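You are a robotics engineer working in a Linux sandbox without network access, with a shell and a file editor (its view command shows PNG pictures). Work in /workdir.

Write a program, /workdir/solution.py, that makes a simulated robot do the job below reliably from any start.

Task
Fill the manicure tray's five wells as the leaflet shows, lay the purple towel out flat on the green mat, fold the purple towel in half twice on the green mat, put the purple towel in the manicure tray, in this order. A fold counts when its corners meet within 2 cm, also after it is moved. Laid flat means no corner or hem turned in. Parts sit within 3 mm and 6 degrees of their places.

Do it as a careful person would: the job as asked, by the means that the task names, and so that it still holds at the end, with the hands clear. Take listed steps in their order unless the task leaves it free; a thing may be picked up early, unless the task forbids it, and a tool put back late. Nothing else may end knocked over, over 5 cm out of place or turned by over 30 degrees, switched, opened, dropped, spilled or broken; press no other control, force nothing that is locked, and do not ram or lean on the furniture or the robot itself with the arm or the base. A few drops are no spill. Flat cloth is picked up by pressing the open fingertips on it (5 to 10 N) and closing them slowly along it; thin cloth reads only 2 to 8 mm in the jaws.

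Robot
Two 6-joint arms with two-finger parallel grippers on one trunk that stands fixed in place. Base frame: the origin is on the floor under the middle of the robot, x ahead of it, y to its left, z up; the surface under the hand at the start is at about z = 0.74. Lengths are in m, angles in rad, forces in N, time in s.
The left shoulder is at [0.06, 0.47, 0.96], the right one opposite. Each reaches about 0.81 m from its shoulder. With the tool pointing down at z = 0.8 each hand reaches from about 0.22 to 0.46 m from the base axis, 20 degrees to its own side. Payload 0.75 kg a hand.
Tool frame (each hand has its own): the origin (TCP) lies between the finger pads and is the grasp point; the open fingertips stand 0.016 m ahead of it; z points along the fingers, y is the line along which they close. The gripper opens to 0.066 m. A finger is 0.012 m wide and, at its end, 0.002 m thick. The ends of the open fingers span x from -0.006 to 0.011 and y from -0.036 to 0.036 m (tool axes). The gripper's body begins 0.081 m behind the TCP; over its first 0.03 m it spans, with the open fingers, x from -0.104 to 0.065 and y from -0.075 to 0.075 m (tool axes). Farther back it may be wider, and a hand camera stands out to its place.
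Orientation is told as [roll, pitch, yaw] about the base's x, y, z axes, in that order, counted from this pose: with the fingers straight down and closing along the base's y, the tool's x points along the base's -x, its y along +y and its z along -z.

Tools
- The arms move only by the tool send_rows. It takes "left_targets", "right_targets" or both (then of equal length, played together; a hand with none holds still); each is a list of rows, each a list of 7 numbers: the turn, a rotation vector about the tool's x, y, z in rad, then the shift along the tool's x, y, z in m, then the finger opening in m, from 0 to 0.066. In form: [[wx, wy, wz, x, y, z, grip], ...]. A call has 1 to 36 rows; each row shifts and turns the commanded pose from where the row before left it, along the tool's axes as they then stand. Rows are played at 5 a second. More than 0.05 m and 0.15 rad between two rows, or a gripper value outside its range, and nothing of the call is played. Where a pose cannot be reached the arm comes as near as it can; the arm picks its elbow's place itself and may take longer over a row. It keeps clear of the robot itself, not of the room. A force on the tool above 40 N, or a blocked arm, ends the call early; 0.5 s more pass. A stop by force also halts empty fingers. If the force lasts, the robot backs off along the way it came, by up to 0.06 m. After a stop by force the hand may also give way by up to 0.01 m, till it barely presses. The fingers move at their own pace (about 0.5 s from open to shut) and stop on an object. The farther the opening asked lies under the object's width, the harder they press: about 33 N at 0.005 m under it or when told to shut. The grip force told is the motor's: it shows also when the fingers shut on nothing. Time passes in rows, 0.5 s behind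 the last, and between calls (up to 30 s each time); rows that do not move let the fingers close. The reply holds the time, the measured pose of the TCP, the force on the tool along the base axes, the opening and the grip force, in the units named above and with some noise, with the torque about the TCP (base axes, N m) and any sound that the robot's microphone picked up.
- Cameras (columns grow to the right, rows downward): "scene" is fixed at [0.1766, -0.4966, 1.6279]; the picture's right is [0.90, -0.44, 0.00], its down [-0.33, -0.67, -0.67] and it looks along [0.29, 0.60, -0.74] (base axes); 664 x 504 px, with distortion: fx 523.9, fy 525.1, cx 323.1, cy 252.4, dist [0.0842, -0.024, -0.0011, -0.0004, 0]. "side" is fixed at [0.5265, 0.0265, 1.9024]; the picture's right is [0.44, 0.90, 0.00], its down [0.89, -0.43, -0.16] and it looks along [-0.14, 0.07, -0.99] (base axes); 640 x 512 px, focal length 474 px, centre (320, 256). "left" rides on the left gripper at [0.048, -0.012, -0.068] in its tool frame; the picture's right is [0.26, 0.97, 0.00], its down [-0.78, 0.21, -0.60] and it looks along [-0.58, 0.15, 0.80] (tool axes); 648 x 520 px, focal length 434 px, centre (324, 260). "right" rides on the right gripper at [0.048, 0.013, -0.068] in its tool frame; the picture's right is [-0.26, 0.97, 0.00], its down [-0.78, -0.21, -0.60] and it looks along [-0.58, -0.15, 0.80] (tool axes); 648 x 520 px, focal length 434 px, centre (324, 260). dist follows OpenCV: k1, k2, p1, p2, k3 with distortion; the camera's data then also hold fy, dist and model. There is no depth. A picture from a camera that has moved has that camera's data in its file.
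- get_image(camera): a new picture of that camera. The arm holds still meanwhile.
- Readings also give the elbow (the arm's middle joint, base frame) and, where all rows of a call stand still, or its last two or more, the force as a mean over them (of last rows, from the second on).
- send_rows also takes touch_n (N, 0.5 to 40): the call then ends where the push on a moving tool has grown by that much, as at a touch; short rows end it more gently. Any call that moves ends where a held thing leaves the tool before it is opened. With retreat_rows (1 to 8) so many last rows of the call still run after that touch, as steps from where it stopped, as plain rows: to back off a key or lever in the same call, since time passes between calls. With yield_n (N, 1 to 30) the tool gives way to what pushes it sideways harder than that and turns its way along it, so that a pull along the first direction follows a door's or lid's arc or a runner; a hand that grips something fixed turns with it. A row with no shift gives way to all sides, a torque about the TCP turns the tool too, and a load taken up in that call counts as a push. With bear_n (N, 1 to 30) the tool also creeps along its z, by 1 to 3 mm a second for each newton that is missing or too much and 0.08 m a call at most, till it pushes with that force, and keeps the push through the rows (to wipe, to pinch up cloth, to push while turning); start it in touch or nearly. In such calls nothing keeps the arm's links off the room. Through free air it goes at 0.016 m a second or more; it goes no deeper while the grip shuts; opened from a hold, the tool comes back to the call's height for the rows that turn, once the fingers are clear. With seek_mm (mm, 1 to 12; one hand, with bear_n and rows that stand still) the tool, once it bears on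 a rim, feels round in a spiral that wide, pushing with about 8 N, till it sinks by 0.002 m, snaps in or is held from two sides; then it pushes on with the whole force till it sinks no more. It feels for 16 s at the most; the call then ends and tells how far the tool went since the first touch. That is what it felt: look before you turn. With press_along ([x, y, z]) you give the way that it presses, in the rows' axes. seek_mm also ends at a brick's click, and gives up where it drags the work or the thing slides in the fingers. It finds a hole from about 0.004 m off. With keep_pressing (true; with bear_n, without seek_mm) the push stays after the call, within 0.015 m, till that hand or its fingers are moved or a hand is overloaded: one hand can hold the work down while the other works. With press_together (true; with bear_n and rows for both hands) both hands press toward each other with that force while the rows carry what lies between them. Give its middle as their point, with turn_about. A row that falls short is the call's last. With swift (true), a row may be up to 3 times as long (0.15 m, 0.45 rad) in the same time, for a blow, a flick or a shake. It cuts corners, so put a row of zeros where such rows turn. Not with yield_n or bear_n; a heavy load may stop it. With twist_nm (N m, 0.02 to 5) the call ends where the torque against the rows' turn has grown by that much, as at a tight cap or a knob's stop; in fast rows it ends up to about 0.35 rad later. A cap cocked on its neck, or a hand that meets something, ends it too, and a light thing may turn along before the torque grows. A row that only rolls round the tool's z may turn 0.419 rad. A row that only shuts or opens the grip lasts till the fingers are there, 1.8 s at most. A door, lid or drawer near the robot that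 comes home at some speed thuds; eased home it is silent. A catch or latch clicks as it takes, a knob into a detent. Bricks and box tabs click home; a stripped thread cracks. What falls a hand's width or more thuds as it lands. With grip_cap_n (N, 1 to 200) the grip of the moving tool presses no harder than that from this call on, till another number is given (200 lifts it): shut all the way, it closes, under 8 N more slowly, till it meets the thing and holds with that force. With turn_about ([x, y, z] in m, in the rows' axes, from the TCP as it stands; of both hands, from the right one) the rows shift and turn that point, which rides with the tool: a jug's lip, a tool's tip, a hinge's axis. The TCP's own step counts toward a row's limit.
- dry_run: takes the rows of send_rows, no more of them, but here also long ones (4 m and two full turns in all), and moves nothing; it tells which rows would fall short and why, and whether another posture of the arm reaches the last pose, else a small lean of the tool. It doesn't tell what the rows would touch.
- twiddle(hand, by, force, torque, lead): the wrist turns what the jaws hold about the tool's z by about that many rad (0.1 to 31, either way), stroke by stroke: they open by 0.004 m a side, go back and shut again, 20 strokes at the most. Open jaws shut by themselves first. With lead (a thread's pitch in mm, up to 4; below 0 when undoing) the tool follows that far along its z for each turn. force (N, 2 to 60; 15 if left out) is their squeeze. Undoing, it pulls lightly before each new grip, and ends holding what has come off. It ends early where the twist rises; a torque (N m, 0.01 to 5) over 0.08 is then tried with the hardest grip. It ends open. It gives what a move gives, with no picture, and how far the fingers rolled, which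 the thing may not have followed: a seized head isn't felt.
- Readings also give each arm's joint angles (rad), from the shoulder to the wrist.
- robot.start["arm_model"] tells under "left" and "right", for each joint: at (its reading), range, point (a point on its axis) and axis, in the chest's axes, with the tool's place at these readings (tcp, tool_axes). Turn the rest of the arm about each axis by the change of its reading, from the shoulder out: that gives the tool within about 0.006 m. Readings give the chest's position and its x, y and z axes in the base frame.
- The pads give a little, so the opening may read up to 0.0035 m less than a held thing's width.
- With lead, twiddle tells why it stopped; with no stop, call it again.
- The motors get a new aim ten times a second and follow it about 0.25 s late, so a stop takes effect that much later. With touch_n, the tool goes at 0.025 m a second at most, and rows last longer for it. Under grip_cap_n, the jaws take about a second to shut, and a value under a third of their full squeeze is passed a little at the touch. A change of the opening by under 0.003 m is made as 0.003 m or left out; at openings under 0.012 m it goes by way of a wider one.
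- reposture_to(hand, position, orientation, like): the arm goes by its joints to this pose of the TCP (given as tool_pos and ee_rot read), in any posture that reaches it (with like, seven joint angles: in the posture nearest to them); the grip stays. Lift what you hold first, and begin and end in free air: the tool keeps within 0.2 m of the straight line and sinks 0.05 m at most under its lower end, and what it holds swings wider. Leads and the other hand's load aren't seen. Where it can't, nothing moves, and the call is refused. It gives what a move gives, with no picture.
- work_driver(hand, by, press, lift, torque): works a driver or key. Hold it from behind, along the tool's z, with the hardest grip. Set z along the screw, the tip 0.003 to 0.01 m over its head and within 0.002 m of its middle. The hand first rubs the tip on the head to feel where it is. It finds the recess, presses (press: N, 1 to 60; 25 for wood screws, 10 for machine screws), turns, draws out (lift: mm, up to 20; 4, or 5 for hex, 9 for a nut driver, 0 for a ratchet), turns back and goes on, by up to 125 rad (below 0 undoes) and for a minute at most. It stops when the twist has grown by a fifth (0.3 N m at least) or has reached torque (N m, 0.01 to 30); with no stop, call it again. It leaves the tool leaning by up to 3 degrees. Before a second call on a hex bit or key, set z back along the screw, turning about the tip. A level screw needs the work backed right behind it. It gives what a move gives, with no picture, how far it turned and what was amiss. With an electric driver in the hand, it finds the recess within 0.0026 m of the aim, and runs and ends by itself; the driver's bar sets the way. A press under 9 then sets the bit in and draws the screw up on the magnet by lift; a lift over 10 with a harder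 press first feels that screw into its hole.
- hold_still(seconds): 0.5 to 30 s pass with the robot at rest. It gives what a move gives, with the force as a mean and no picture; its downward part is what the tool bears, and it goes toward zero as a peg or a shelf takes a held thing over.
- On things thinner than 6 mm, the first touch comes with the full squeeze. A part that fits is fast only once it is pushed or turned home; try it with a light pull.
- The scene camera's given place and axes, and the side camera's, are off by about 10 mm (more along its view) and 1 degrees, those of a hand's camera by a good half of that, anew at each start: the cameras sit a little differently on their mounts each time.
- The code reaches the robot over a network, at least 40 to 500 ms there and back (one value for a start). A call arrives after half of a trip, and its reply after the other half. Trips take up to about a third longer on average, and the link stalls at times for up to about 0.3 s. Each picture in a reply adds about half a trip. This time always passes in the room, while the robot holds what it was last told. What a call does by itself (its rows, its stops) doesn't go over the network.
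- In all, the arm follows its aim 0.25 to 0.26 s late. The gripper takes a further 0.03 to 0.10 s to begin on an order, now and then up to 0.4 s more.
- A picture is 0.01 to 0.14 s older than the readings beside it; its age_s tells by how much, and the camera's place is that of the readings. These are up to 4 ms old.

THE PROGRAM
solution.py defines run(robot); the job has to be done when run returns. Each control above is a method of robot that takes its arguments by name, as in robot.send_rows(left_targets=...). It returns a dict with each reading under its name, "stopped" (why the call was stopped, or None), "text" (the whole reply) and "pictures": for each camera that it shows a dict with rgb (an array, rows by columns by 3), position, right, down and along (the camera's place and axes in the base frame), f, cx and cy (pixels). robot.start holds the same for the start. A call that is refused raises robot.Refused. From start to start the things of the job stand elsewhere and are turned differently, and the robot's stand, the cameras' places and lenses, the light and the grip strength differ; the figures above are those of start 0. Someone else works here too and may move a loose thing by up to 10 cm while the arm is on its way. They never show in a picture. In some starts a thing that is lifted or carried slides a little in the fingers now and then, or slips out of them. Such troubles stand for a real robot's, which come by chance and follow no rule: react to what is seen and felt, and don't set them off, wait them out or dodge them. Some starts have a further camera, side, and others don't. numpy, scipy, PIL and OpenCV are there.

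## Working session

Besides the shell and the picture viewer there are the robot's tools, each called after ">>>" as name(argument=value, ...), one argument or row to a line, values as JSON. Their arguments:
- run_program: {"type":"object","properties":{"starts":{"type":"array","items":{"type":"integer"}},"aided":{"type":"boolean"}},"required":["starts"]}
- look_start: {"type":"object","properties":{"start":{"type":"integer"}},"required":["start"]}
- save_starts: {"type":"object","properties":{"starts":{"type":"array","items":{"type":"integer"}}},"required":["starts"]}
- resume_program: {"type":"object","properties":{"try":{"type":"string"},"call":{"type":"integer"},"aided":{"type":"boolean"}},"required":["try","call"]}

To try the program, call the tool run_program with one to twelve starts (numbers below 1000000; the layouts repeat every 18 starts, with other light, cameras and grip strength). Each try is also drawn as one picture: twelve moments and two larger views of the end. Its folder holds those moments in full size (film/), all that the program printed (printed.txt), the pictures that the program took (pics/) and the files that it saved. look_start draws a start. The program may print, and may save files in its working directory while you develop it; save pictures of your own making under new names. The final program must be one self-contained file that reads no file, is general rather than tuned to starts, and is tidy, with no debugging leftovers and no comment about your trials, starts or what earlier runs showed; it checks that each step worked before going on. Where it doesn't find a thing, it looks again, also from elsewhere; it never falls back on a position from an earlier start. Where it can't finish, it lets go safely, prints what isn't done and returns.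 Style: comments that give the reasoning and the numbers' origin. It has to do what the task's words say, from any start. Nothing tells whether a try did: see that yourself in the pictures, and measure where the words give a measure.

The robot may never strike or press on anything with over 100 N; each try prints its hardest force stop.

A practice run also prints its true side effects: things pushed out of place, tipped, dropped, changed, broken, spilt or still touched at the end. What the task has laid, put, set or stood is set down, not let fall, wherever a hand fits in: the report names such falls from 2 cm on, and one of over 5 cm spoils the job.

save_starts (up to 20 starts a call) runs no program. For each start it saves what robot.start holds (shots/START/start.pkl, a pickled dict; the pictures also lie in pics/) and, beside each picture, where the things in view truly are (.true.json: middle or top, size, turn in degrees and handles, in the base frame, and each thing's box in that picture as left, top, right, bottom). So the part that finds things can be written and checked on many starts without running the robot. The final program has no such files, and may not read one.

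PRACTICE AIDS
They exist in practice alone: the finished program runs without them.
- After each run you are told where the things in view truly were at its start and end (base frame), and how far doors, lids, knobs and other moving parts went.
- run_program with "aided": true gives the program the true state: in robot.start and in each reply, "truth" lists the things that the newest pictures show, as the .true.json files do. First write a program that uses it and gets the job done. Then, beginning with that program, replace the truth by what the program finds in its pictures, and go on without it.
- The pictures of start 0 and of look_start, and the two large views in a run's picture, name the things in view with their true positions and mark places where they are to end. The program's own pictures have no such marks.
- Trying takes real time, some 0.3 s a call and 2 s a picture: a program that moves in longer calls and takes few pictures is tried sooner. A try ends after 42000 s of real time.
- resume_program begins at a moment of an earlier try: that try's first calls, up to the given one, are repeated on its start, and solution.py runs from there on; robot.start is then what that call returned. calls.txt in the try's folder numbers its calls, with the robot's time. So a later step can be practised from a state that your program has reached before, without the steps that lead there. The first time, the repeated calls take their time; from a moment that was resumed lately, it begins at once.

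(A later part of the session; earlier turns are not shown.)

```bash
cd /workdir && wc -l src/*.py && cat src/i_towel.py
```

```text
   180 src/a_kin.py
   215 src/b_view.py
   261 src/c_calib.py
   198 src/d_rig.py
   270 src/e_parts.py
   277 src/f_bench.py
   425 src/g_filling.py
   374 src/h_cloth.py
   353 src/i_towel.py
    26 src/j_job.py
  2579 total


# ======================================================================================
# Steps 2 to 4: the towel
# ======================================================================================

INWARD = {side: np.array([0.0, MIRROR[side]]) for side in SHOULDER}   # from each hand towards the other
ATTEMPTS = 14    # cloth never falls the same way twice, so a poor fold is undone and made anew
MEET = 0.0185    # the 2 cm within which the corners have to meet, less the error of measuring
NEAREST = 0.23   # cloth that hangs nearer than this would touch the robot's plinth


def round_about(point, radius):
    return point[:2] + radius * circle(12)


def axes_of(corners):
    """The directions away from the robot and to the left, of corners that run anticlockwise from the near right."""
    along = unit(corners[2] + corners[3] - corners[0] - corners[1])
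    return -left_of(along), along


class Towel:
    """Lays the towel out, folds it twice and puts it in the tray."""

    def __init__(self, bench):
        self.bench, self.rig, self.hands = bench, bench.rig, Hands(bench)
        self.last_seen = bench.mat.p if bench.heap is None else bench.heap.data.mean(axis=0)
        self.open_ground = np.array([max(bench.mat.p[0] - 0.085, 0.43), 0.0])   # both hands reach it, and the edge is far
        bench.heap = None

    def run(self):
        for _ in range(ATTEMPTS):
            try:
                self.put_down()
                strip = self.fold_lengthwise(self.lay_flat())
                self.stow(*self.even_out(self.fold_across(strip)))
                return
            except Setback as setback:
                print(f"towel: {setback}")
        raise Failure("the towel could not be folded neatly and put in the tray")

    def put_down(self):
        """Lower whatever is held to the mat and let go of it."""
        hands = self.hands
        empty = [side for side in SHOULDER if side not in hands.holding or self.rig.width(side) < NO_CLOTH]
        if empty:
            hands.let_go({side: np.zeros(2) for side in empty})
            self.bench.travel({side: self.bench.hub(side) for side in empty})
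        if hands.holding:
            nips = {side: np.maximum(hands.nip(side), [0, -1, MAT_Z + 0.36]) for side in hands.holding}
            middle = np.mean(list(nips.values()), axis=0)
            self.last_seen = np.array([self.bench.mat.p[0] - 0.04, 0.03, middle[2]])
            spots = {side: self.last_seen + 0.9 * (nip - middle) for side, nip in nips.items()}
            hands.carry({side: [nips[side], spot, at_height(spot, MAT_Z + 0.04)] for side, spot in spots.items()})
            hands.let_go({side: np.zeros(2) for side in spots})

    def see(self, spots, distance=0.4, z=MAT_Z + LAYER / 2):
        """The towel's footprint, looked for among the spots first, with all its rim seen twice if may be."""
        views = []
        for _ in range(4):
            views += self.hands.glance(spots, views, distance)
            try:
                shape = Footprint(views, z)
            except Setback:
                views = self.bench.sweep()
                shape = Footprint(views, z)
            spots = shape.rim()
            if np.min(sum(view.shows(view.project(at_height(spots, z))) for view in views)) >= 2:
                break
        self.last_seen = shape.middle
        return shape

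    def see_end(self, point, radius, z=MAT_Z + LAYER / 2):
        """The footprint round a point where the towel lies while a hand holds up the rest of it."""
        views = []
        for _ in range(2):
            views += self.hands.glance(round_about(point, radius), views, 0.28)
        return Footprint(views, z)

    # ---- laying out ----

    def lay_flat(self):
        """Drape the towel by a long hem until it is seen to lie flat on the mat. Returns its corners."""
        shape, drapes = self.see(round_about(self.last_seen, 0.17)), 0
        for _ in range(8):
            if self.lies_flat(shape):
                return shape.quad()
            hem = self.free_hem(shape) if shape.area > 0.7 * TOWEL.prod() and drapes < 3 else None
            if hem is None:
                shape, drapes = self.open_out(shape), 0
                hem = self.free_hem(shape)
            if hem is not None:
                shape, drapes = self.spread(*hem), drapes + 1
        raise Setback("it would not lie flat")

    def lies_flat(self, shape):
        """A turned-in hem makes a side short, and a turned-in corner leaves the place bare where the hems meet."""
        corners = shape.quad()
        sides = norm(corners - np.roll(corners, -1, axis=0))
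        return (shape.area > 0.96 * TOWEL.prod() and np.all(np.abs(sides - np.tile(TOWEL, 2)) < 0.012)
                and cdist(corners, shape.outline).min(axis=1).max() < 0.012
                and np.all(np.abs(self.bench.mat.inner(at_height(corners, 0.0))[:, :2]) < LANDMARKS["mat"][:2] / 2)
                and all(plan is not NO_PINCH for plan in self.ridge_plans(corners).values()))

    def free_hem(self, shape):
        """(pinch plans, span, face) for the best long hem that lies free from corner to corner, or None."""
        best = (np.inf, None)
        for right, left in itertools.permutations([corner for corner in shape.corners() if corner[2] < 2.4], 2):
            length = norm(left[0] - right[0])
            if left[0][1] - right[0][1] < 0.12 or not TOWEL[1] - 0.07 < length < TOWEL[1] + 0.025:
                continue
            share = shape.hem_share(right[0], left[0])
            # Lifted by this hem, the side that is up now faces the way in which the cloth lies from it.
            face = 0.0 if (shape.middle - right[0]) @ left_of(left[0] - right[0]) < 0 else np.pi
            # The far edge of a towel that lies double is a fold and no hem.
            if share > 0.6 and (face == 0 or shape.area > 0.7 * TOWEL.prod()):
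                plans = {side: self.hands.pinch_plan(side, *corner[:2], slack=0.7, ending=face)
                         for side, corner in (("left", left), ("right", right))}
                cost = (0.3 * sum(plan.cost for plan in plans.values()) - 2 * share + 20 * abs(length - TOWEL[1])
                        + max(left[2], 1.9) + max(right[2], 1.9) + 0.1 * face)
                if cost < best[0]:
                    best = (cost, (plans, min(length, TOWEL[1]) - 0.024, face))
        return best[1]

    def spread(self, plans, span, face):
        """Lift the towel by the ends of a long hem and drape it over the mat."""
        mat = self.bench.mat.p
        far = min(mat[0] + TOWEL[0] / 2, 0.685)   # the right arm reaches no corner beyond that
        middle = np.array([far - TOWEL[0] / 2, mat[1] - 0.01])
        self.hands.pinch(plans)
        self.drape(span, TOWEL[0] - HELD, [far - 0.022, middle[1]], {side: face for side in SHOULDER})
        self.hands.let_go({side: unit([1.0, 0.0] - 0.5 * INWARD[side]) for side in SHOULDER})
        return self.see(middle + 0.75 * TOWEL * circle(4), 0.45)

    def drape(self, span, drop, end, faces):
        """Hang the cloth, `drop` long, between the hands and draw it over the table's front edge up to `end`.

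        The edge strokes it smooth, and its free parts trail towards the robot.
        """
        def carry(*stops, **options):
            self.hands.carry({side: [at_height([x, end[1]] - INWARD[side] * (span - slack) / 2, MAT_Z + z)
                                     for x, z, slack in stops] for side in SHOULDER},
                             faces, {side: 0.55 * INWARD[side] for side in SHOULDER}, **options)

        front = self.bench.mat.p[0] + TABLE_FRONT
        before = max(front - 0.03, NEAREST)
        slack = max(0.02, span - norm(self.hands.nip("left") - self.hands.nip("right")))
        carry((front + 0.15, 0.2, slack), (front + 0.13, drop + 0.07, 0.02))
        carry((before, drop + 0.05, 0.0), rest=2)
        self.hands.spy("stretched", SHOULDER)
        shares = np.array([0.2, 0.4, 0.6, 0.75, 0.88])
        radii = drop - 0.05 + shares * (end[0] - front - drop + 0.05)
        carry((before, drop - 0.05, 0.0), *zip(front + radii * np.sin(shares * np.pi / 2), radii * np.cos(shares * np.pi / 2),
                                               0 * shares), (end[0], 0.02, 0.0), step=0.018)
        self.hands.spy("draped", SHOULDER)

    def open_out(self, shape):
        """Turn a heap into two overlapping triangles, the upper one with a free long hem.

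        However the towel is held, its lowest point is a corner; and held by a corner, its
        lowest point is the opposite one. Draped by those two, it folds along its diagonal.
        """
        hands = self.hands
        grips = [(side, hands.pinch_plan(side, point, inward, 2, slack=1.2), angle)
                 for point, inward, angle in shape.corners() for side in SHOULDER]
        if not grips:
            raise Setback("no place to take hold of it was found")
        side, plan, _ = min(grips, key=lambda grip: grip[1].cost + abs(grip[2] - 1.6) + np.random.uniform(0, 0.3))
        hands.pinch({side: plan})
        if norm(shape.middle - self.bench.tray.p[:2]) < 0.2:   # straight up, so as not to drag it over the bottles
            hands.carry({side: [at_height(shape.middle, MAT_Z + z) for z in (0.17, 0.4)]})
        for _ in range(6):
            length = self.hang(side)
            self.take_lowest_corner(side, length)
            if length > norm(TOWEL) - 0.05:
                break
            hands.carry({side: [at_height(hands.nip(side)[:2] - 0.25 * length * INWARD[side], MAT_Z + 0.04)]},
                        leans={side: 0.5 * INWARD[side]})
            hands.let_go({side: -INWARD[side]})
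            side = OTHER[side]
        else:
            raise Setback("it would not hang by one corner")
        drop = TOWEL.prod() / norm(TOWEL)
        end = np.array([self.bench.mat.p[0] + 0.06, 0.04])
        self.drape(length - HELD - 0.025, drop, end, self.facing_each_other())
        hands.let_go({side: -INWARD[side] for side in SHOULDER})
        return self.see(end + [[0, -0.25], [0, 0.25], [-drop, -0.1], [-drop, 0.1]], 0.45)

    def facing_each_other(self):
        """Faces that put a finger of each holding hand, whichever needs less of the wrist, towards the other hand."""
        return {side: -np.copysign(np.pi / 2, offset) for side, offset in self.hands.holding.items()}

    def hang(self, side):
        """Let the towel hang free from one hand, and see with the other how far down it reaches."""
        hands, bench, other = self.hands, self.bench, OTHER[side]
        top = at_height(self.open_ground - 0.03 * INWARD[side], MAT_Z + norm(TOWEL) + 0.05)
        bench.travel({other: bench.hub(other)})
        hands.carry({side: [top + (hands.nip(side) - top) * [0.7, 0.7, 0.55], top]}, self.facing_each_other(), step=0.03)
        views = []
        for x, y in ((0.27, 0.36), (0.5, 0.3)):
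            post = np.array([x, y * MIRROR[side], TRAVEL_Z])
            bench.travel({other: hands.pose_at(other, post, heading(top - post), 0.55 * unit((top - post)[:2]))}, rest=1)
            views.append(self.rig.look(other))
        views += bench.fixed_views()
        column = Grid(top - 0.14, top + 0.14, 0.008).xy.reshape(-1, 2)
        points = np.vstack([at_height(column, z) for z in np.arange(MAT_Z + 0.01, top[2] - 0.15, 0.008)])
        points = points[painted_share(views, [view.paint("purple") for view in views], points) > 0.9]
        if not len(points):
            raise Setback("it is not seen to hang from the hand")
        # The very tip is too thin and dark to show.
        return min(self.rig.tool(side).outer(NIP)[2] - points[:, 2].min() + 0.015, norm(TOWEL) - HELD)

    def take_lowest_corner(self, side, length):
        """Trail the hanging towel so that its lowest corner comes to lie flat, and pinch that with the other hand."""
        hands, way, spot = self.hands, INWARD[side], self.open_ground
        stops = ((0.09, length), (-0.03, length - 0.05), (-0.12, length - 0.11), (-0.45 * length, 0.55 * length))
        hands.carry({side: [at_height(spot + y * way, MAT_Z + z) for y, z in stops]}, self.facing_each_other(),
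                    {side: 0.4 * way}, step=0.022)
        corners = [corner for corner in self.see_end(spot, 0.1).corners()
                   if norm(corner[0] - spot) < 0.2 and corner[0][0] > self.bench.mat.p[0] + TABLE_FRONT + 0.04]
        if not corners:
            raise Setback("its lowest corner is not to be seen")
        point, inward, _ = max(corners, key=lambda corner: norm(corner[0] - hands.nip(side)[:2]) - 0.03 * max(corner[2], 1.8))
        hands.pinch({OTHER[side]: hands.pinch_plan(OTHER[side], point, inward, slack=1.2)})

    # ---- folding ----

    def ridge_plans(self, corners):
        """Pinches just inside the middles of the short hems."""
        away, along = axes_of(corners)
        middles = {"right": corners[:2].mean(axis=0), "left": corners[2:].mean(axis=0)}
        return {side: self.hands.ridge_plan(side, middle + MIRROR[side] * (0.02 * along - 0.001 * away), away)
                for side, middle in middles.items()}

    def fold_lengthwise(self, corners):
        """Lift the towel by its middle line, so that it hangs double, and lay it down so. Returns the strip."""
        def carry(stops, lean, **options):
            hands.carry({side: [at_height([max(x, NEAREST), end[1]] - INWARD[side] * span / 2, MAT_Z + z) for x, z in stops]
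                         for side in SHOULDER}, {side: 0.0 for side in SHOULDER},
                        {side: 0.3 * INWARD[side] + [lean, 0.0] for side in SHOULDER}, **options)

        hands, mat = self.hands, self.bench.mat.p
        end = np.array([max(mat[0] - 0.025, 0.46), mat[1] + 0.015])
        hands.pinch(self.ridge_plans(corners))
        span = norm(hands.nip("left") - hands.nip("right")) - 0.003
        carry([(corners[:, 0].mean(), 0.16), (end[0] - 0.24, 0.175)], 0.0, step=0.02, rest=2)
        hands.spy("hung", SHOULDER)
        # The hems touch down on a shallow slope, so that both of them trail and neither is tucked under.
        carry([(end[0] - 0.21, 0.135), (end[0] - 0.13, 0.1), (end[0] - 0.06, 0.06), (end[0], 0.02)], -0.5, step=0.012)
        hands.let_go({side: np.array([1.0, 0.0]) for side in SHOULDER})
        strip = self.see(end + [[-0.14, -0.2], [0, -0.2], [0, 0.2], [-0.14, 0.2]], 0.36, MAT_Z + 1.5 * LAYER)
        return strip.oblong(TOWEL * [0.5, 1])

    def fold_across(self, corners):
        """Bring the strip's left end over onto its right one. Returns the packet."""
        def carry(*stops):
            for x, share, z, lean in stops:
                hands.carry({side: [at_height(end + x * away + share * length * along, MAT_Z + z)]},
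                            {side: heading(-along)}, {side: lean * along}, step=0.014)

        hands, side = self.hands, "left"
        away, along = axes_of(corners)
        hands.pinch({side: hands.pinch_plan(side, corners[3] + 0.053 * away, -along, 2, 0.1)})
        inset = 0.051 * away + 0.05 * along
        end = corners[0] + inset
        length = norm(end - hands.nip(side)[:2])
        carry((0, 0.93, 0.06, 0.3), (0.003, 0.8, 0.09, 0.6), (0.01, 0.6, 0.12, 0.6), (0.015, 0.45, 0.15, 0.5),
              (0.015, 0.33, 0.165, 0.4))
        hands.spy("high", [side])
        end = self.see_end(corners[0] + 0.03 * (away + along), 0.06, MAT_Z + 2 * LAYER).corner_near(corners[0], away, along)
        end = end + inset
        self.bench.travel({OTHER[side]: self.bench.hub(OTHER[side])})
        carry((0.012, 0.17, 0.13, 0.2), (0.006, 0.06, 0.08, 0), (0, 0.015, 0.05, 0))
        hands.settle({side: at_height(end, MAT_Z + 0.024)})
        hands.let_go({side: -along})
        return self.see(round_about(end + 0.025 * away + 0.05 * along, 0.12), 0.28, MAT_Z + 2 * LAYER).oblong(TOWEL / 2)

    def loose_corners(self, side, corners):
        """Where the towel's own four corners lie, near the first corner of the packet's outline."""
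        bench, views = self.bench, []
        point, inward = bench.ground(corners[0]) + UP * 3 * LAYER, unit(corners[2] - corners[0])
        for tool in self.hands.close_posts(side, point, inward):
            bench.travel({side: tool, OTHER[side]: bench.hub(OTHER[side])}, MAT_Z + 0.14, rest=1)
            views.append(self.rig.look(side))
        bench.register(views)
        found = find_corners(views, Pose(point, turn_z(heading(axes_of(corners)[0]))))
        if len(found) < 2:
            raise Setback("its corners cannot be made out")
        # The bottom corner mostly lies hidden, this far behind the one above it.
        return np.vstack([found[:, :2], found[found[:, 2].argmin(), :2] + 0.007 * inward])

    # ---- putting away ----

    def berth(self, size):
        """Where in the tray the packet's loose corners are to lie, and the direction of its diagonal from there."""
        tray = self.bench.tray
        middle = tray.outer(at_height(np.mean(COMPARTMENT, axis=0), 0.0))[:2]
        diagonal = tray.R[:2, :2] @ size
        diagonal *= np.sign(diagonal @ outward("left", middle)[:2])   # so the hand ends at the nearer corner
        return middle - diagonal / 2, unit(diagonal)

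    def lift_packet(self, corners, loose, height):
        """Lift the packet by its four loose corners, which keeps them together, until it hangs."""
        way, middle = unit(corners[2] - corners[0]), loose.mean(axis=0)
        corner = middle + way * ((loose - middle) @ way).min()
        self.hands.pinch({"left": self.hands.pinch_plan("left", corner + 0.009 * way, way, 4, 0.25)})
        self.swing_packet(corner, way, [(0.105, 0.12), (0.175, 0.2), (0.235, 0.265), (0.235, height)], step=0.018)
        if self.rig.width("left") < 0.0077:   # each layer reads about 2.3 mm
            raise Setback("not all of its layers are in the fingers")

    def swing_packet(self, corner, way, stops, lean=0.0, **options):
        """Carry the held corners through stops that are given as distance from a place along a way, and height."""
        self.hands.carry({"left": [at_height(corner + ahead * way, MAT_Z + z) for ahead, z in stops]},
                         {"left": heading(way)}, {"left": lean * way}, **options)

    def lay_packet(self, corner, way):
        """Trail the hanging packet down so that its loose corners come to lie at a place. Returns it, those first."""
        self.swing_packet(corner, way, [(0.22, 0.22), (0.175, 0.18), (0.115, 0.125), (0.06, 0.068)], 0.5, step=0.012)
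        self.hands.settle({"left": self.bench.ground(corner + 0.034 * way) + UP * 0.018})
        self.hands.let_go({"left": -0.6 * way})
        corners = self.see(round_about(corner + 0.125 * way, 0.12), 0.28, MAT_Z + 0.014).oblong(TOWEL / 2)
        return np.roll(corners, -np.argmin(corners @ way), axis=0)

    def even_out(self, corners):
        """See that the corners meet. Where they nearly do, hanging the packet by them draws its layers into line."""
        for lifts_left in (2, 1, 0):
            loose = self.loose_corners("right", corners)
            if pdist(loose).max() < MEET:
                return corners, loose
            if pdist(loose).max() > MEET + 0.005 * lifts_left:
                break
            goal, way = corners[0] + [0.0, 0.05], unit(corners[2] - corners[0])
            self.lift_packet(corners, loose, 0.27)
            self.swing_packet(goal, way, [(0.22, 0.27)], step=0.02, rest=3)
            corners = self.lay_packet(goal, way)
        raise Setback("its corners do not meet")

    def stow(self, corners, loose):
        bench = self.bench
        if not bench.tray_in_place(self.hands.glance(round_about(bench.tray.p, 0.16), [], 0.4)):
            bench.sweep()
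            bench.places = {part: bench.tray @ part.well for part in PARTS}
        goal, way = self.berth(np.array(axes_of(corners)) @ (corners[2] - corners[0]))
        self.lift_packet(corners, loose, 0.36)   # so it hangs clear of the bottles
        self.swing_packet(goal, way, [(0.22, 0.36)], step=0.02, rest=3)
        if not bench.tray_in_place([self.rig.look("left")] + bench.fixed_views()):
            raise Setback("the tray is no longer where it was")
        corners = self.lay_packet(goal, way)
        if box_distance(bench.tray.inner(at_height(corners, 0.0))[:, :2], *COMPARTMENT).max() > 0.015:
            raise Setback("it hangs over the tray's brim")
        if pdist(self.loose_corners("left", corners)).max() > MEET:
            raise Setback("its corners have come apart in the tray")
```

```bash
cd /workdir && cat src/h_cloth.py src/j_job.py
```

```text
# ======================================================================================
# Seeing and holding cloth
# ======================================================================================

TOWEL = np.array([0.293, 0.396])             # width and length, measured on the flat towel
LAYER = 0.006                                # the height that each loose layer of it takes up
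NIP = np.array([FINGER_MIDDLE, 0.0, TIP])    # where cloth leaves the jaws, in the tool's frame
BITE = 0.03                                  # how far inside a hem the inner fingertip comes down
HELD = 0.012                                 # most of that slides out again; this much stays in the jaws
NO_CLOTH = 0.0012                            # one layer reads 2.4 mm or more, empty jaws under 0.5 mm
RIDGE = 0.036                                # the breadth of cloth that is gathered into a ridge

# A way to take hold: what speaks against it, the line along which the jaws close, their opening,
# and the tool's poses with open and with shut jaws.
Pinch = collections.namedtuple("Pinch", "cost across opening wide shut")
NO_PINCH = Pinch(np.inf, *[None] * 4)


def crossing(point, way, other_point, other_way):
    return point + way * ((other_point - point) @ left_of(other_way)) / (way @ left_of(other_way))


def colour_steps(view, start, end, z, offsets):
    """How sharply the colour changes across each of some parallel lines (NaN where a line is not seen).

    The lines lie 1 mm apart, at `offsets` to the left of start-end. The weave averages out along them.
    """
    lines = np.linspace(start, end, 16)[:, None] + offsets[:, None] * left_of(unit(end - start))
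    pixels = view.project(at_height(lines, z))
    profile = np.log(sample(view.rgb, pixels) + 0.02).mean(axis=0)
    steps = np.abs(ndimage.correlate1d(profile, [-0.5, -0.5, 0, 0.5, 0.5], axis=0, mode="nearest")).max(axis=1)
    return np.where(view.shows(pixels).all(axis=0), steps, np.nan)


def wedge_scores(view, patch):
    """For each cell of a level patch, how plainly two hems start there that run about along its rows and columns."""
    pixels = view.project(patch)
    image = np.log(sample(view.rgb, pixels) + 0.02).astype(np.float32)
    size, starts = image.shape[:2], []
    for angle in np.r_[-30:31:6, 60:121:6]:
        turned = cv2.getRotationMatrix2D((size[0] / 2, size[1] / 2), float(angle), 1)
        rows = cv2.blur(cv2.warpAffine(image, turned, size, borderMode=cv2.BORDER_REPLICATE), (7, 1))
        steps = np.abs(ndimage.gaussian_filter1d(rows, 1.0, axis=0, order=1)).max(axis=2)
        # Only the crests of narrow steps count, since the shading on a curved layer is broad. The weave gives 0.003.
        edges = np.maximum(ndimage.white_tophat(steps, size=(9, 1)) - 0.003, 0)
        edges = ndimage.maximum_filter1d(edges * (steps > 0.99 * ndimage.maximum_filter1d(steps, 3, axis=0)), 3, axis=0)
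        edges /= edges + 0.008   # so a faint hem on cloth counts nearly as much as a plain one on the mat
        ahead, behind = (np.min([np.roll(edges, -cell, axis=1) for cell in cells], axis=0)
                         for cells in ((2, 7, 12, 17), (-6, -10)))
        starts.append(cv2.warpAffine(ahead - behind, turned, size, flags=cv2.WARP_INVERSE_MAP | cv2.INTER_LINEAR))
    on_cloth = grown(sample(view.paint("purple").view(np.uint8), pixels) > 0.5, 4) & shrunk(view.shows(pixels), 4)
    return np.reshape(starts, (2, -1, *size)).max(axis=1).min(axis=0).clip(0) * on_cloth


def find_corners(views, frame):
    """The corners of stacked layers near a frame's origin, whose hems run about along its x and y axes."""
    grid = Grid((-0.04, -0.04), (0.07, 0.07), 0.0005)
    heights = np.arange(MAT_Z + 0.001 - frame.p[2], 0.022, 0.0015)
    places = np.vstack([at_height(grid.xy[4:-30:2, 4:-30:2].reshape(-1, 2), z) for z in heights])
    eyes, scores = [frame.inner(view.pose.p) for view in views], []
    for view, eye in zip(views, eyes):
        wedges = ndimage.gaussian_filter(wedge_scores(view, frame.outer(at_height(grid.xy, 0.0))), 1.0)
        scores.append(sample(wedges, grid.cells(eye + (places - eye) * eye[2] / (eye[2] - places[:, 2:]))))
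    scores = [0.4, 0.6] @ np.sort(scores, axis=0)[:2]   # a corner must show in all views, or plainly in all but one
    found = []
    while scores.max() > 0.23:   # wrinkles, and hems that only seem to cross, stay below this
        found.append(places[scores.argmax()])
        offsets = places - found[-1]
        for eye in eyes:   # what lies on the same rays is mostly accounted for now
            scores[norm(np.cross(offsets, unit(found[-1] - eye))) < 0.0025] *= 0.75
        scores[norm(offsets * [1, 1, 0.8]) < 0.005] = 0
    return frame.outer(np.reshape(found, (-1, 3)))


class Footprint:
    """The ground that the towel covers: the places that look purple in every view that shows them."""

    def __init__(self, views, z=MAT_Z + LAYER / 2):
        self.views, self.z, self.grid = views, z, Grid(*WORK_AREA, 0.002)
        masks = [ndimage.binary_fill_holes(view.paint("purple")) for view in views]
        purple = painted_share(views, masks, at_height(self.grid.xy, z), 1) > 0.8
        patches = blobs(grown(shrunk(grown(purple, 3), 4), 1), 1000)   # closes slits and drops slivers
        if not patches:
            raise Setback("the towel is not to be seen there")
        self.mask = ndimage.binary_fill_holes(patches[0])
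        self.area = self.mask.sum() * self.grid.cell ** 2
        self.middle = self.grid.xy[self.mask].mean(axis=0)
        self.outline = self.grid.points(outlines(self.mask, 1.0)[0][0])

    def rim(self):
        """Spots all round, a little outside the outline."""
        return self.grid.points(outlines(grown(self.mask, 5))[0][0][::12])

    def corners(self, reach=14):
        """The outline's pointed places as (point, direction into the cloth, angle), sharpest first."""
        ring = self.outline
        before, after = (unit(np.roll(ring, shift, axis=0) - ring) for shift in (reach, -reach))
        inward = unit(before + after)
        convex = self.covers(ring + 0.008 * inward)
        angles = np.where(convex, np.arccos(np.clip((before * after).sum(axis=1), -1, 1)), np.pi)
        peaks = np.flatnonzero((angles == ndimage.minimum_filter1d(angles, reach + 1, mode="wrap")) & (angles < 2.7))
        return [(ring[i], inward[i], angles[i]) for i in sorted(peaks, key=angles.__getitem__)]

    def corner_near(self, corner, *ways):
        """Where two sides of the outline meet that run from about `corner` in about these directions."""
        for _ in range(3):
            sides = []
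            for way in ways:
                along, aside = (self.outline - corner) @ way, (self.outline - corner) @ left_of(way)
                # The tip itself is left out, since it may be rounded or stand up.
                near = (along > 0.018) & (along < 0.07) & (np.abs(aside) < np.minimum(0.8 * along, 0.04))
                slope, start = np.polyfit(along[near], aside[near], 1) if near.sum() > 10 else (0.0, 0.0)
                sides += [corner + start * left_of(way), way + np.clip(slope, -0.4, 0.4) * left_of(way)]
            corner = crossing(*sides)
        return corner

    def quad(self):
        """The corners of a four-sided outline, anticlockwise from the near right one."""
        box = cv2.boxPoints(cv2.minAreaRect(self.outline.astype(np.float32))).astype(float)
        box = box[np.argsort([heading(corner - box.mean(axis=0)) for corner in box])]
        return np.array([self.corner_near(box[i], unit(box[i - 1] - box[i]), unit(box[i - 3] - box[i])) for i in range(4)])

    def oblong(self, size):
        """The corners, once the outline is found to be a rectangle of about this size."""
        corners = self.quad()
        sides = np.sort(norm(corners - np.roll(corners, -1, axis=0)))
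        # A fold takes up to 2 cm of the length, or adds that much where the layers are staggered.
        if np.abs(sides - np.repeat(size, 2)).max() > 0.027 or np.abs(hull_gap(self.outline, corners)).max() > 0.02:
            raise Setback("it does not lie neatly folded")
        return corners

    def covers(self, points):
        return sample(self.mask.view(np.uint8), self.grid.cells(points)) > 0.5

    def hem_share(self, start, end):
        """Along how much (0 to 1) of the line between two points an edge is to be seen."""
        stops, offsets = np.linspace(start, end, 15)[1:-1], np.arange(-0.02, 0.02, 0.001)
        steps = np.array([[colour_steps(view, a, b, self.z + LAYER, offsets).max() for view in self.views]
                          for a, b in zip(stops, stops[1:])])
        # Plain cloth gives steps of 0.03, a hem 0.3 and more; a shadow's edge is in few of the views.
        return np.mean(2 * (steps > 0.1).sum(axis=1) > np.isfinite(steps).sum(axis=1))


class Hands:
    """Pinching, carrying and letting go of cloth. Places are those of the nip between the fingertips."""

    def __init__(self, bench):
        self.bench, self.rig = bench, bench.rig
        self.holding = {}   # side -> the hand's yaw less the heading of the finger that came down on the cloth
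        self.blanks = {side: self.rig.look(side) for side in SHOULDER}
        for view in self.blanks.values():   # these only tell what a camera would see past the open fingers
            view.hidden[:] = False
            self.rig.hide_fingers(view, OPEN)

    def nip(self, side):
        return self.rig.aim[side].outer(NIP)

    def lean(self, side):
        """The level vector towards which, and by whose length, the fingers are swung from straight down."""
        fingers = self.rig.aim[side].R[:, 2]
        return unit(fingers[:2]) * np.arccos(np.clip(-fingers[2], -1, 1))

    def yaw(self, side):
        """Where the hand's camera would face if the fingers were swung straight down."""
        swing = tool_axes(0.0, norm(self.lean(side)), heading(self.lean(side))) @ DOWN_POSE
        return heading(-swing.T @ self.rig.aim[side].R[:, 0])

    def pose_at(self, side, point, yaw, lean=(0.0, 0.0)):
        """The hand with its nip at a point, leaning as nearly as wanted as the arm's reach lets it."""
        way = outward(side, point)[:2]
        most = min(1.5, 0.78 + 4 * max(0.0, point[2] - MAT_Z - 0.01))   # more, and the hand's body would touch down
        for share in (1.0, 0.8, 0.6, 0.4, 0.2, 0.0):
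            for extra in np.arange(0, 1.6, 0.04):
                swing = np.multiply(lean, share * np.clip(1.3 - extra, 0, 1)) + extra * way
                R = tool_axes(yaw, min(norm(swing), most), heading(swing))
                tool = Pose(point - R @ NIP, R)
                if self.bench.allows(side, tool, 0.01):
                    # A lean that is merely wished for must not straighten the wrist or come near anything.
                    q = joints_for(side, tool)
                    if not share or (q[4] * np.cos(q[3]) > 0.3 and self.bench.gap(arm_points(side, tool), ground=False) > 0.015):
                        return tool
                    break
        raise Setback("the towel would have to go beyond the arm's reach")

    # ---- taking hold ----

    @staticmethod
    def astride(toe, across, R, opening, roll):
        """The tool with its outer fingertip at `toe`, rolled so that the inner one is the higher."""
        R = turn(-roll * at_height(left_of(across), 0.0)) @ R
        return Pose(toe + R[:, 1] * np.sign(R[:2, 1] @ across) * opening / 2 - R @ NIP, R)

    def pinch_plan(self, side, edge, inward, layers=1, slack=0.5, ending=None):
        """The best way to pinch an edge of the cloth.

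        The jaws close along `inward`, or up to `slack` radians off it. The inner fingertip pins the
        cloth and stays put; the outer one slides along the ground and turns the hem up. `ending` is
        the heading that the inner finger is to get later, for which the wrist must have room.
        """
        def fits(tool, width):
            return self.bench.allows(side, tool, 0.008) and self.bench.room(side, tool, width, ["tray"], touching=True) > 0.004

        bite, margin = BITE + 0.01 * min(layers - 1, 2), 0.006 + 0.002 * layers
        opening = bite + margin
        roll = 0.004 * (layers - 1) / opening   # pressed layers are 4 mm thick
        best = NO_PINCH
        for off in sorted(np.linspace(-slack, slack, 1 + 2 * int(np.ceil(slack / 0.13))), key=abs):
            across = towards(heading(inward) + off)
            pin = edge + inward * bite
            level = self.bench.ground([pin, pin - across * opening])[:, 2].max()
            bearing = heading(outward(side, pin)) - (0 if ending is None else wrap(ending - heading(inward)) / 2)
            yaw = bearing + wrap(heading(across) + np.pi / 2 - bearing, np.pi)
            for lean in np.arange(0, 0.8, 0.06) * np.sign(towards(yaw) @ outward(side, pin)[:2]):
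                cost = abs(off) + 0.6 * lean ** 2
                if cost >= best.cost:
                    break
                R = tool_axes(yaw, lean, yaw)
                wide = self.astride(at_height(pin - across * opening, level), across, R, opening, roll)
                shut = self.astride(at_height(pin, level + 0.6 * roll * opening), across, R, 0.0, 1.5 * roll)
                if fits(wide, opening) and fits(shut, 0.0):
                    best = Pinch(cost, across, opening, wide, shut)
        return best

    def ridge_plan(self, side, point, across):
        """A plan like that for gathering a ridge at a point, with both fingertips on the cloth."""
        bearing = heading(outward(side, point))
        yaw = bearing + wrap(heading(across) + np.pi / 2 - bearing, np.pi)
        for lean in np.arange(0.3, 0.8, 0.06):
            R = tool_axes(yaw, lean, yaw)
            tool = Pose(self.bench.ground(point) - R @ NIP, R)
            if self.bench.allows(side, tool, 0.008):
                return Pinch(0.6 * lean ** 2, across, RIDGE, tool, tool)
        return NO_PINCH

    def pinch(self, plans):
        """Carry out a pinch plan with each named hand, and lift the cloth a little."""
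        rig = self.rig
        if any(plan is NO_PINCH for plan in plans.values()):
            raise Setback("that part of the towel is out of reach")
        _, across, openings, wide, shut = (dict(zip(plans, part)) for part in zip(*plans.values()))
        idle = {side: self.bench.hub(side) for side in SHOULDER.keys() - plans.keys() - self.holding.keys()}
        if idle:
            self.bench.travel(idle)
        self.bench.travel({side: tool.shifted(UP * 0.09) for side, tool in wide.items()}, TABLE_Z + 0.16, grips=openings)
        rig.creep({side: tool.shifted(UP * 0.03) for side, tool in wide.items()}, [0.5, 1.0])
        heights = self.press_down(wide, 0.03)
        self.spy("down", plans)
        rig.follow({side: [shut[side].shifted(UP * heights[side])] for side in plans}, 0.002,
                   grips={side: 0.0 for side in plans}, rest=3, grip_cap_n=200)
        self.holding.update({side: wrap(self.yaw(side) - heading(across[side])) for side in plans})
        self.spy("shut", plans)
        for side in plans:
            rig.trim[side][:] = 0
        rig.follow({side: [shut[side].shifted(UP * 0.045)] for side in plans}, 0.012)
        self.spy("up", plans)
        self.check_hold()

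    def press_down(self, tools, height):
        """Lower the hands step by step from a height above these poses until they press. Returns the last heights."""
        # An arm gives the more, the farther it reaches; so much too deep presses with about 10 N.
        gives = {side: np.interp(norm((tool.p - SHOULDER[side])[:2]), [0.3, 0.7], [0.002, 0.013]) for side, tool in tools.items()}
        heights, going = dict.fromkeys(tools, height), list(tools)
        while going:
            heights.update({side: max(heights[side] - 1.4 * gives[side], -gives[side]) for side in going})
            self.rig.follow({side: [tools[side].shifted(UP * heights[side])] for side in going}, 0.008)
            # Cloth that is thicker than was thought ends it early.
            going = [side for side in going if heights[side] > -gives[side] and self.rig.miss(side)[5] > -1.8 * gives[side]]
        return heights

    def check_hold(self):
        if any(self.rig.width(side) < NO_CLOTH for side in self.holding):
            raise Setback("the towel is not in the fingers")

    def spy(self, tag, sides):
        pass

    # ---- carrying ----

    def carry(self, paths, faces=None, leans=None, step=0.025, rest=0):
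        """Take the nips through their lists of points.

        On the way each hand swings evenly to its lean, and turns until the finger that came
        down on the cloth is on the side that `faces` gives as a heading.
        """
        poses = {}
        for side, path in paths.items():
            line = np.vstack([self.nip(side), path])
            shares = np.linspace(0, 1, 1 + len(path) * max(1, 8 // len(path)))[1:]
            points = np.array([np.interp(shares, np.linspace(0, 1, len(line)), axis) for axis in line.T]).T
            # Counted from the arm's own direction, the yaw never passes through the wrist's stop.
            first = last = wrap(self.yaw(side) - heading(outward(side, line[0])))
            if faces:
                last += wrap(faces[side] + self.holding[side] - heading(outward(side, line[-1])) - first)
            last = np.clip(last, -2.7, 2.7)
            lean, new_lean = self.lean(side), leans[side] if leans else 0.0
            poses[side] = [self.pose_at(side, point, heading(outward(side, point)) + first + share * (last - first),
                                        lean + share * (new_lean - lean)) for point, share in zip(points, shares)]
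        self.rig.follow(poses, step, rest=rest)
        self.check_hold()

    def settle(self, points):
        """Bring the nips the last few centimetres to their points, as exactly as may be."""
        for side in points:
            self.rig.retrim(side)
        self.rig.creep({side: self.pose_at(side, point, self.yaw(side), self.lean(side)) for side, point in points.items()},
                       [0.6, 1.0], 0.01)
        self.spy("laid", points)

    def let_go(self, backs):
        """Open the named hands and draw each away along its level direction, then up."""
        rig = self.rig
        rig.set_jaws({side: [min(OPEN, max(0.0, rig.width(side)) + 0.018)] for side in backs})
        for side in backs:
            self.holding.pop(side, None)
            rig.trim[side][5] = max(rig.trim[side][5], 0.0) + 0.008   # friction now works the other way
        self.spy("open", backs)
        rig.follow({side: [rig.aim[side].shifted(at_height(0.025 * back, z)) for z in (0.025, 0.09)]
                    for side, back in backs.items()}, 0.015)
        rig.set_jaws({side: [OPEN] for side in backs})

    # ---- looking ----

    def glance(self, spots, views, distance):
        """One more registered view by each free hand, from where it best shows the spots least seen so far."""
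        bench, spots = self.bench, at_height(spots, MAT_Z)
        need = 0.2 ** sum((view.shows(view.project(spots)) for view in views), np.zeros(len(spots)))
        free = [side for side in SHOULDER if side not in self.holding]
        free.sort(key=lambda side: norm(spots.mean(axis=0) - SHOULDER[side]))
        goals, lookers = {}, []
        for side in free:
            other = goals.get(OTHER[side], None if OTHER[side] in free else self.rig.aim[OTHER[side]])
            posts = (tool for tool in self._posts(side, spots, need / need.sum(), distance, views)
                     if other is None or bench.apart(side, tool, other) > 0.07)
            goals[side] = next(posts, None)
            lookers += [side] * bool(goals[side])
            goals[side] = goals[side] or bench.hub(side)
        bench.travel(goals, rest=1)
        fresh = [self.rig.look(side) for side in lookers]
        if fresh:
            bench.register(fresh)
        return fresh

    def close_posts(self, side, point, inward):
        """Three poses, well apart, from which a hand sees a corner of the cloth from near by and from outside."""
        bench, posts = self.bench, []
        for offset, lean in itertools.product(np.arange(-2.4, 2.5, 0.4), (-0.25, 0.0, 0.3)):
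            tools = (bench.viewpoint(side, point, heading(inward) + offset, distance, lean) for distance in (0.17, 0.2, 0.24, 0.3))
            for tool in itertools.islice(filter(None, tools), 1):
                ray = (tool @ self.rig.cal.mount[side]).p - point
                if bench.gap(np.linspace(point, point + ray, 20), ["tray"], ground=False) > 0.01:
                    posts.append((tool, unit(ray), 5 * norm(ray) + abs(unit(ray)[:2] @ inward + 0.45) - unit(ray)[2]))
        if len(posts) < 3:
            raise Setback("its corners cannot be looked at")
        best = min(itertools.combinations(posts, 3), key=lambda three: np.mean([cost for _, _, cost in three])
                   - min(0.45, *(norm(a[1] - b[1]) for a, b in itertools.combinations(three, 2))))
        return [tool for tool, _, _ in best]

    def _posts(self, side, spots, weights, distance, views):
        """Poses to look from, best first: steep, near, clear of the fingers, and soon got to."""
        blank, middle, posts = self.blanks[side], (spots.mean(axis=0) + weights @ spots) / 2, []
        for yaw in heading(outward(side, middle)) + np.arange(-2.5, 2.6, 0.5):
            for lean, more in ((-0.2, 0.0), (0.15, 0.08), (0.45, 0.0), (0.5, 0.15)):
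                tool = self.bench.viewpoint(side, middle, yaw, distance + more, lean)
                if tool is None or tool.p[1] * MIRROR[side] > -0.02:   # each hand keeps to its own side
                    continue
                camera = tool @ self.rig.cal.mount[side]
                if all(norm(camera.p - view.pose.p) > 0.25 * distance for view in views):
                    pixels, rays = blank.project(spots, camera), camera.p - spots
                    clear = np.all([blank.shows(pixels + [margin, 10], 20) for margin in (-15, 15)], axis=0)
                    worth = weights @ (clear * unit(rays)[:, 2] * np.sqrt(distance / norm(rays)))
                    posts.append((worth - 0.04 * norm(self.rig.aim[side].twist_to(tool)[:3]), tool))
        return [tool for _, tool in sorted(posts, key=lambda post: -post[0])]


# ======================================================================================
# The job
# ======================================================================================

def run(robot):
    troubles = (Setback, Failure, robot.Refused)
    bench = Bench(Rig(robot))
    worker = filling = Filling(bench)
    undone = "filling the wells, and laying out, folding and putting away the towel"
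    try:
        filling.run()
        undone = "laying out, folding and putting away the towel"
        worker = Towel(bench)
        worker.run()
        worker, undone = filling, "keeping the parts in their wells"
        for part in PARTS:   # the towel passed close by them
            filling.seat(part)
        print("Done: the wells are filled, and the towel lies folded in the tray.")
    except troubles as trouble:
        print(f"Not done: {undone} ({trouble}).")
        with contextlib.suppress(*troubles):
            worker.put_down()
    with contextlib.suppress(*troubles):
        bench.travel({side: bench.hub(side) for side in SHOULDER})
```

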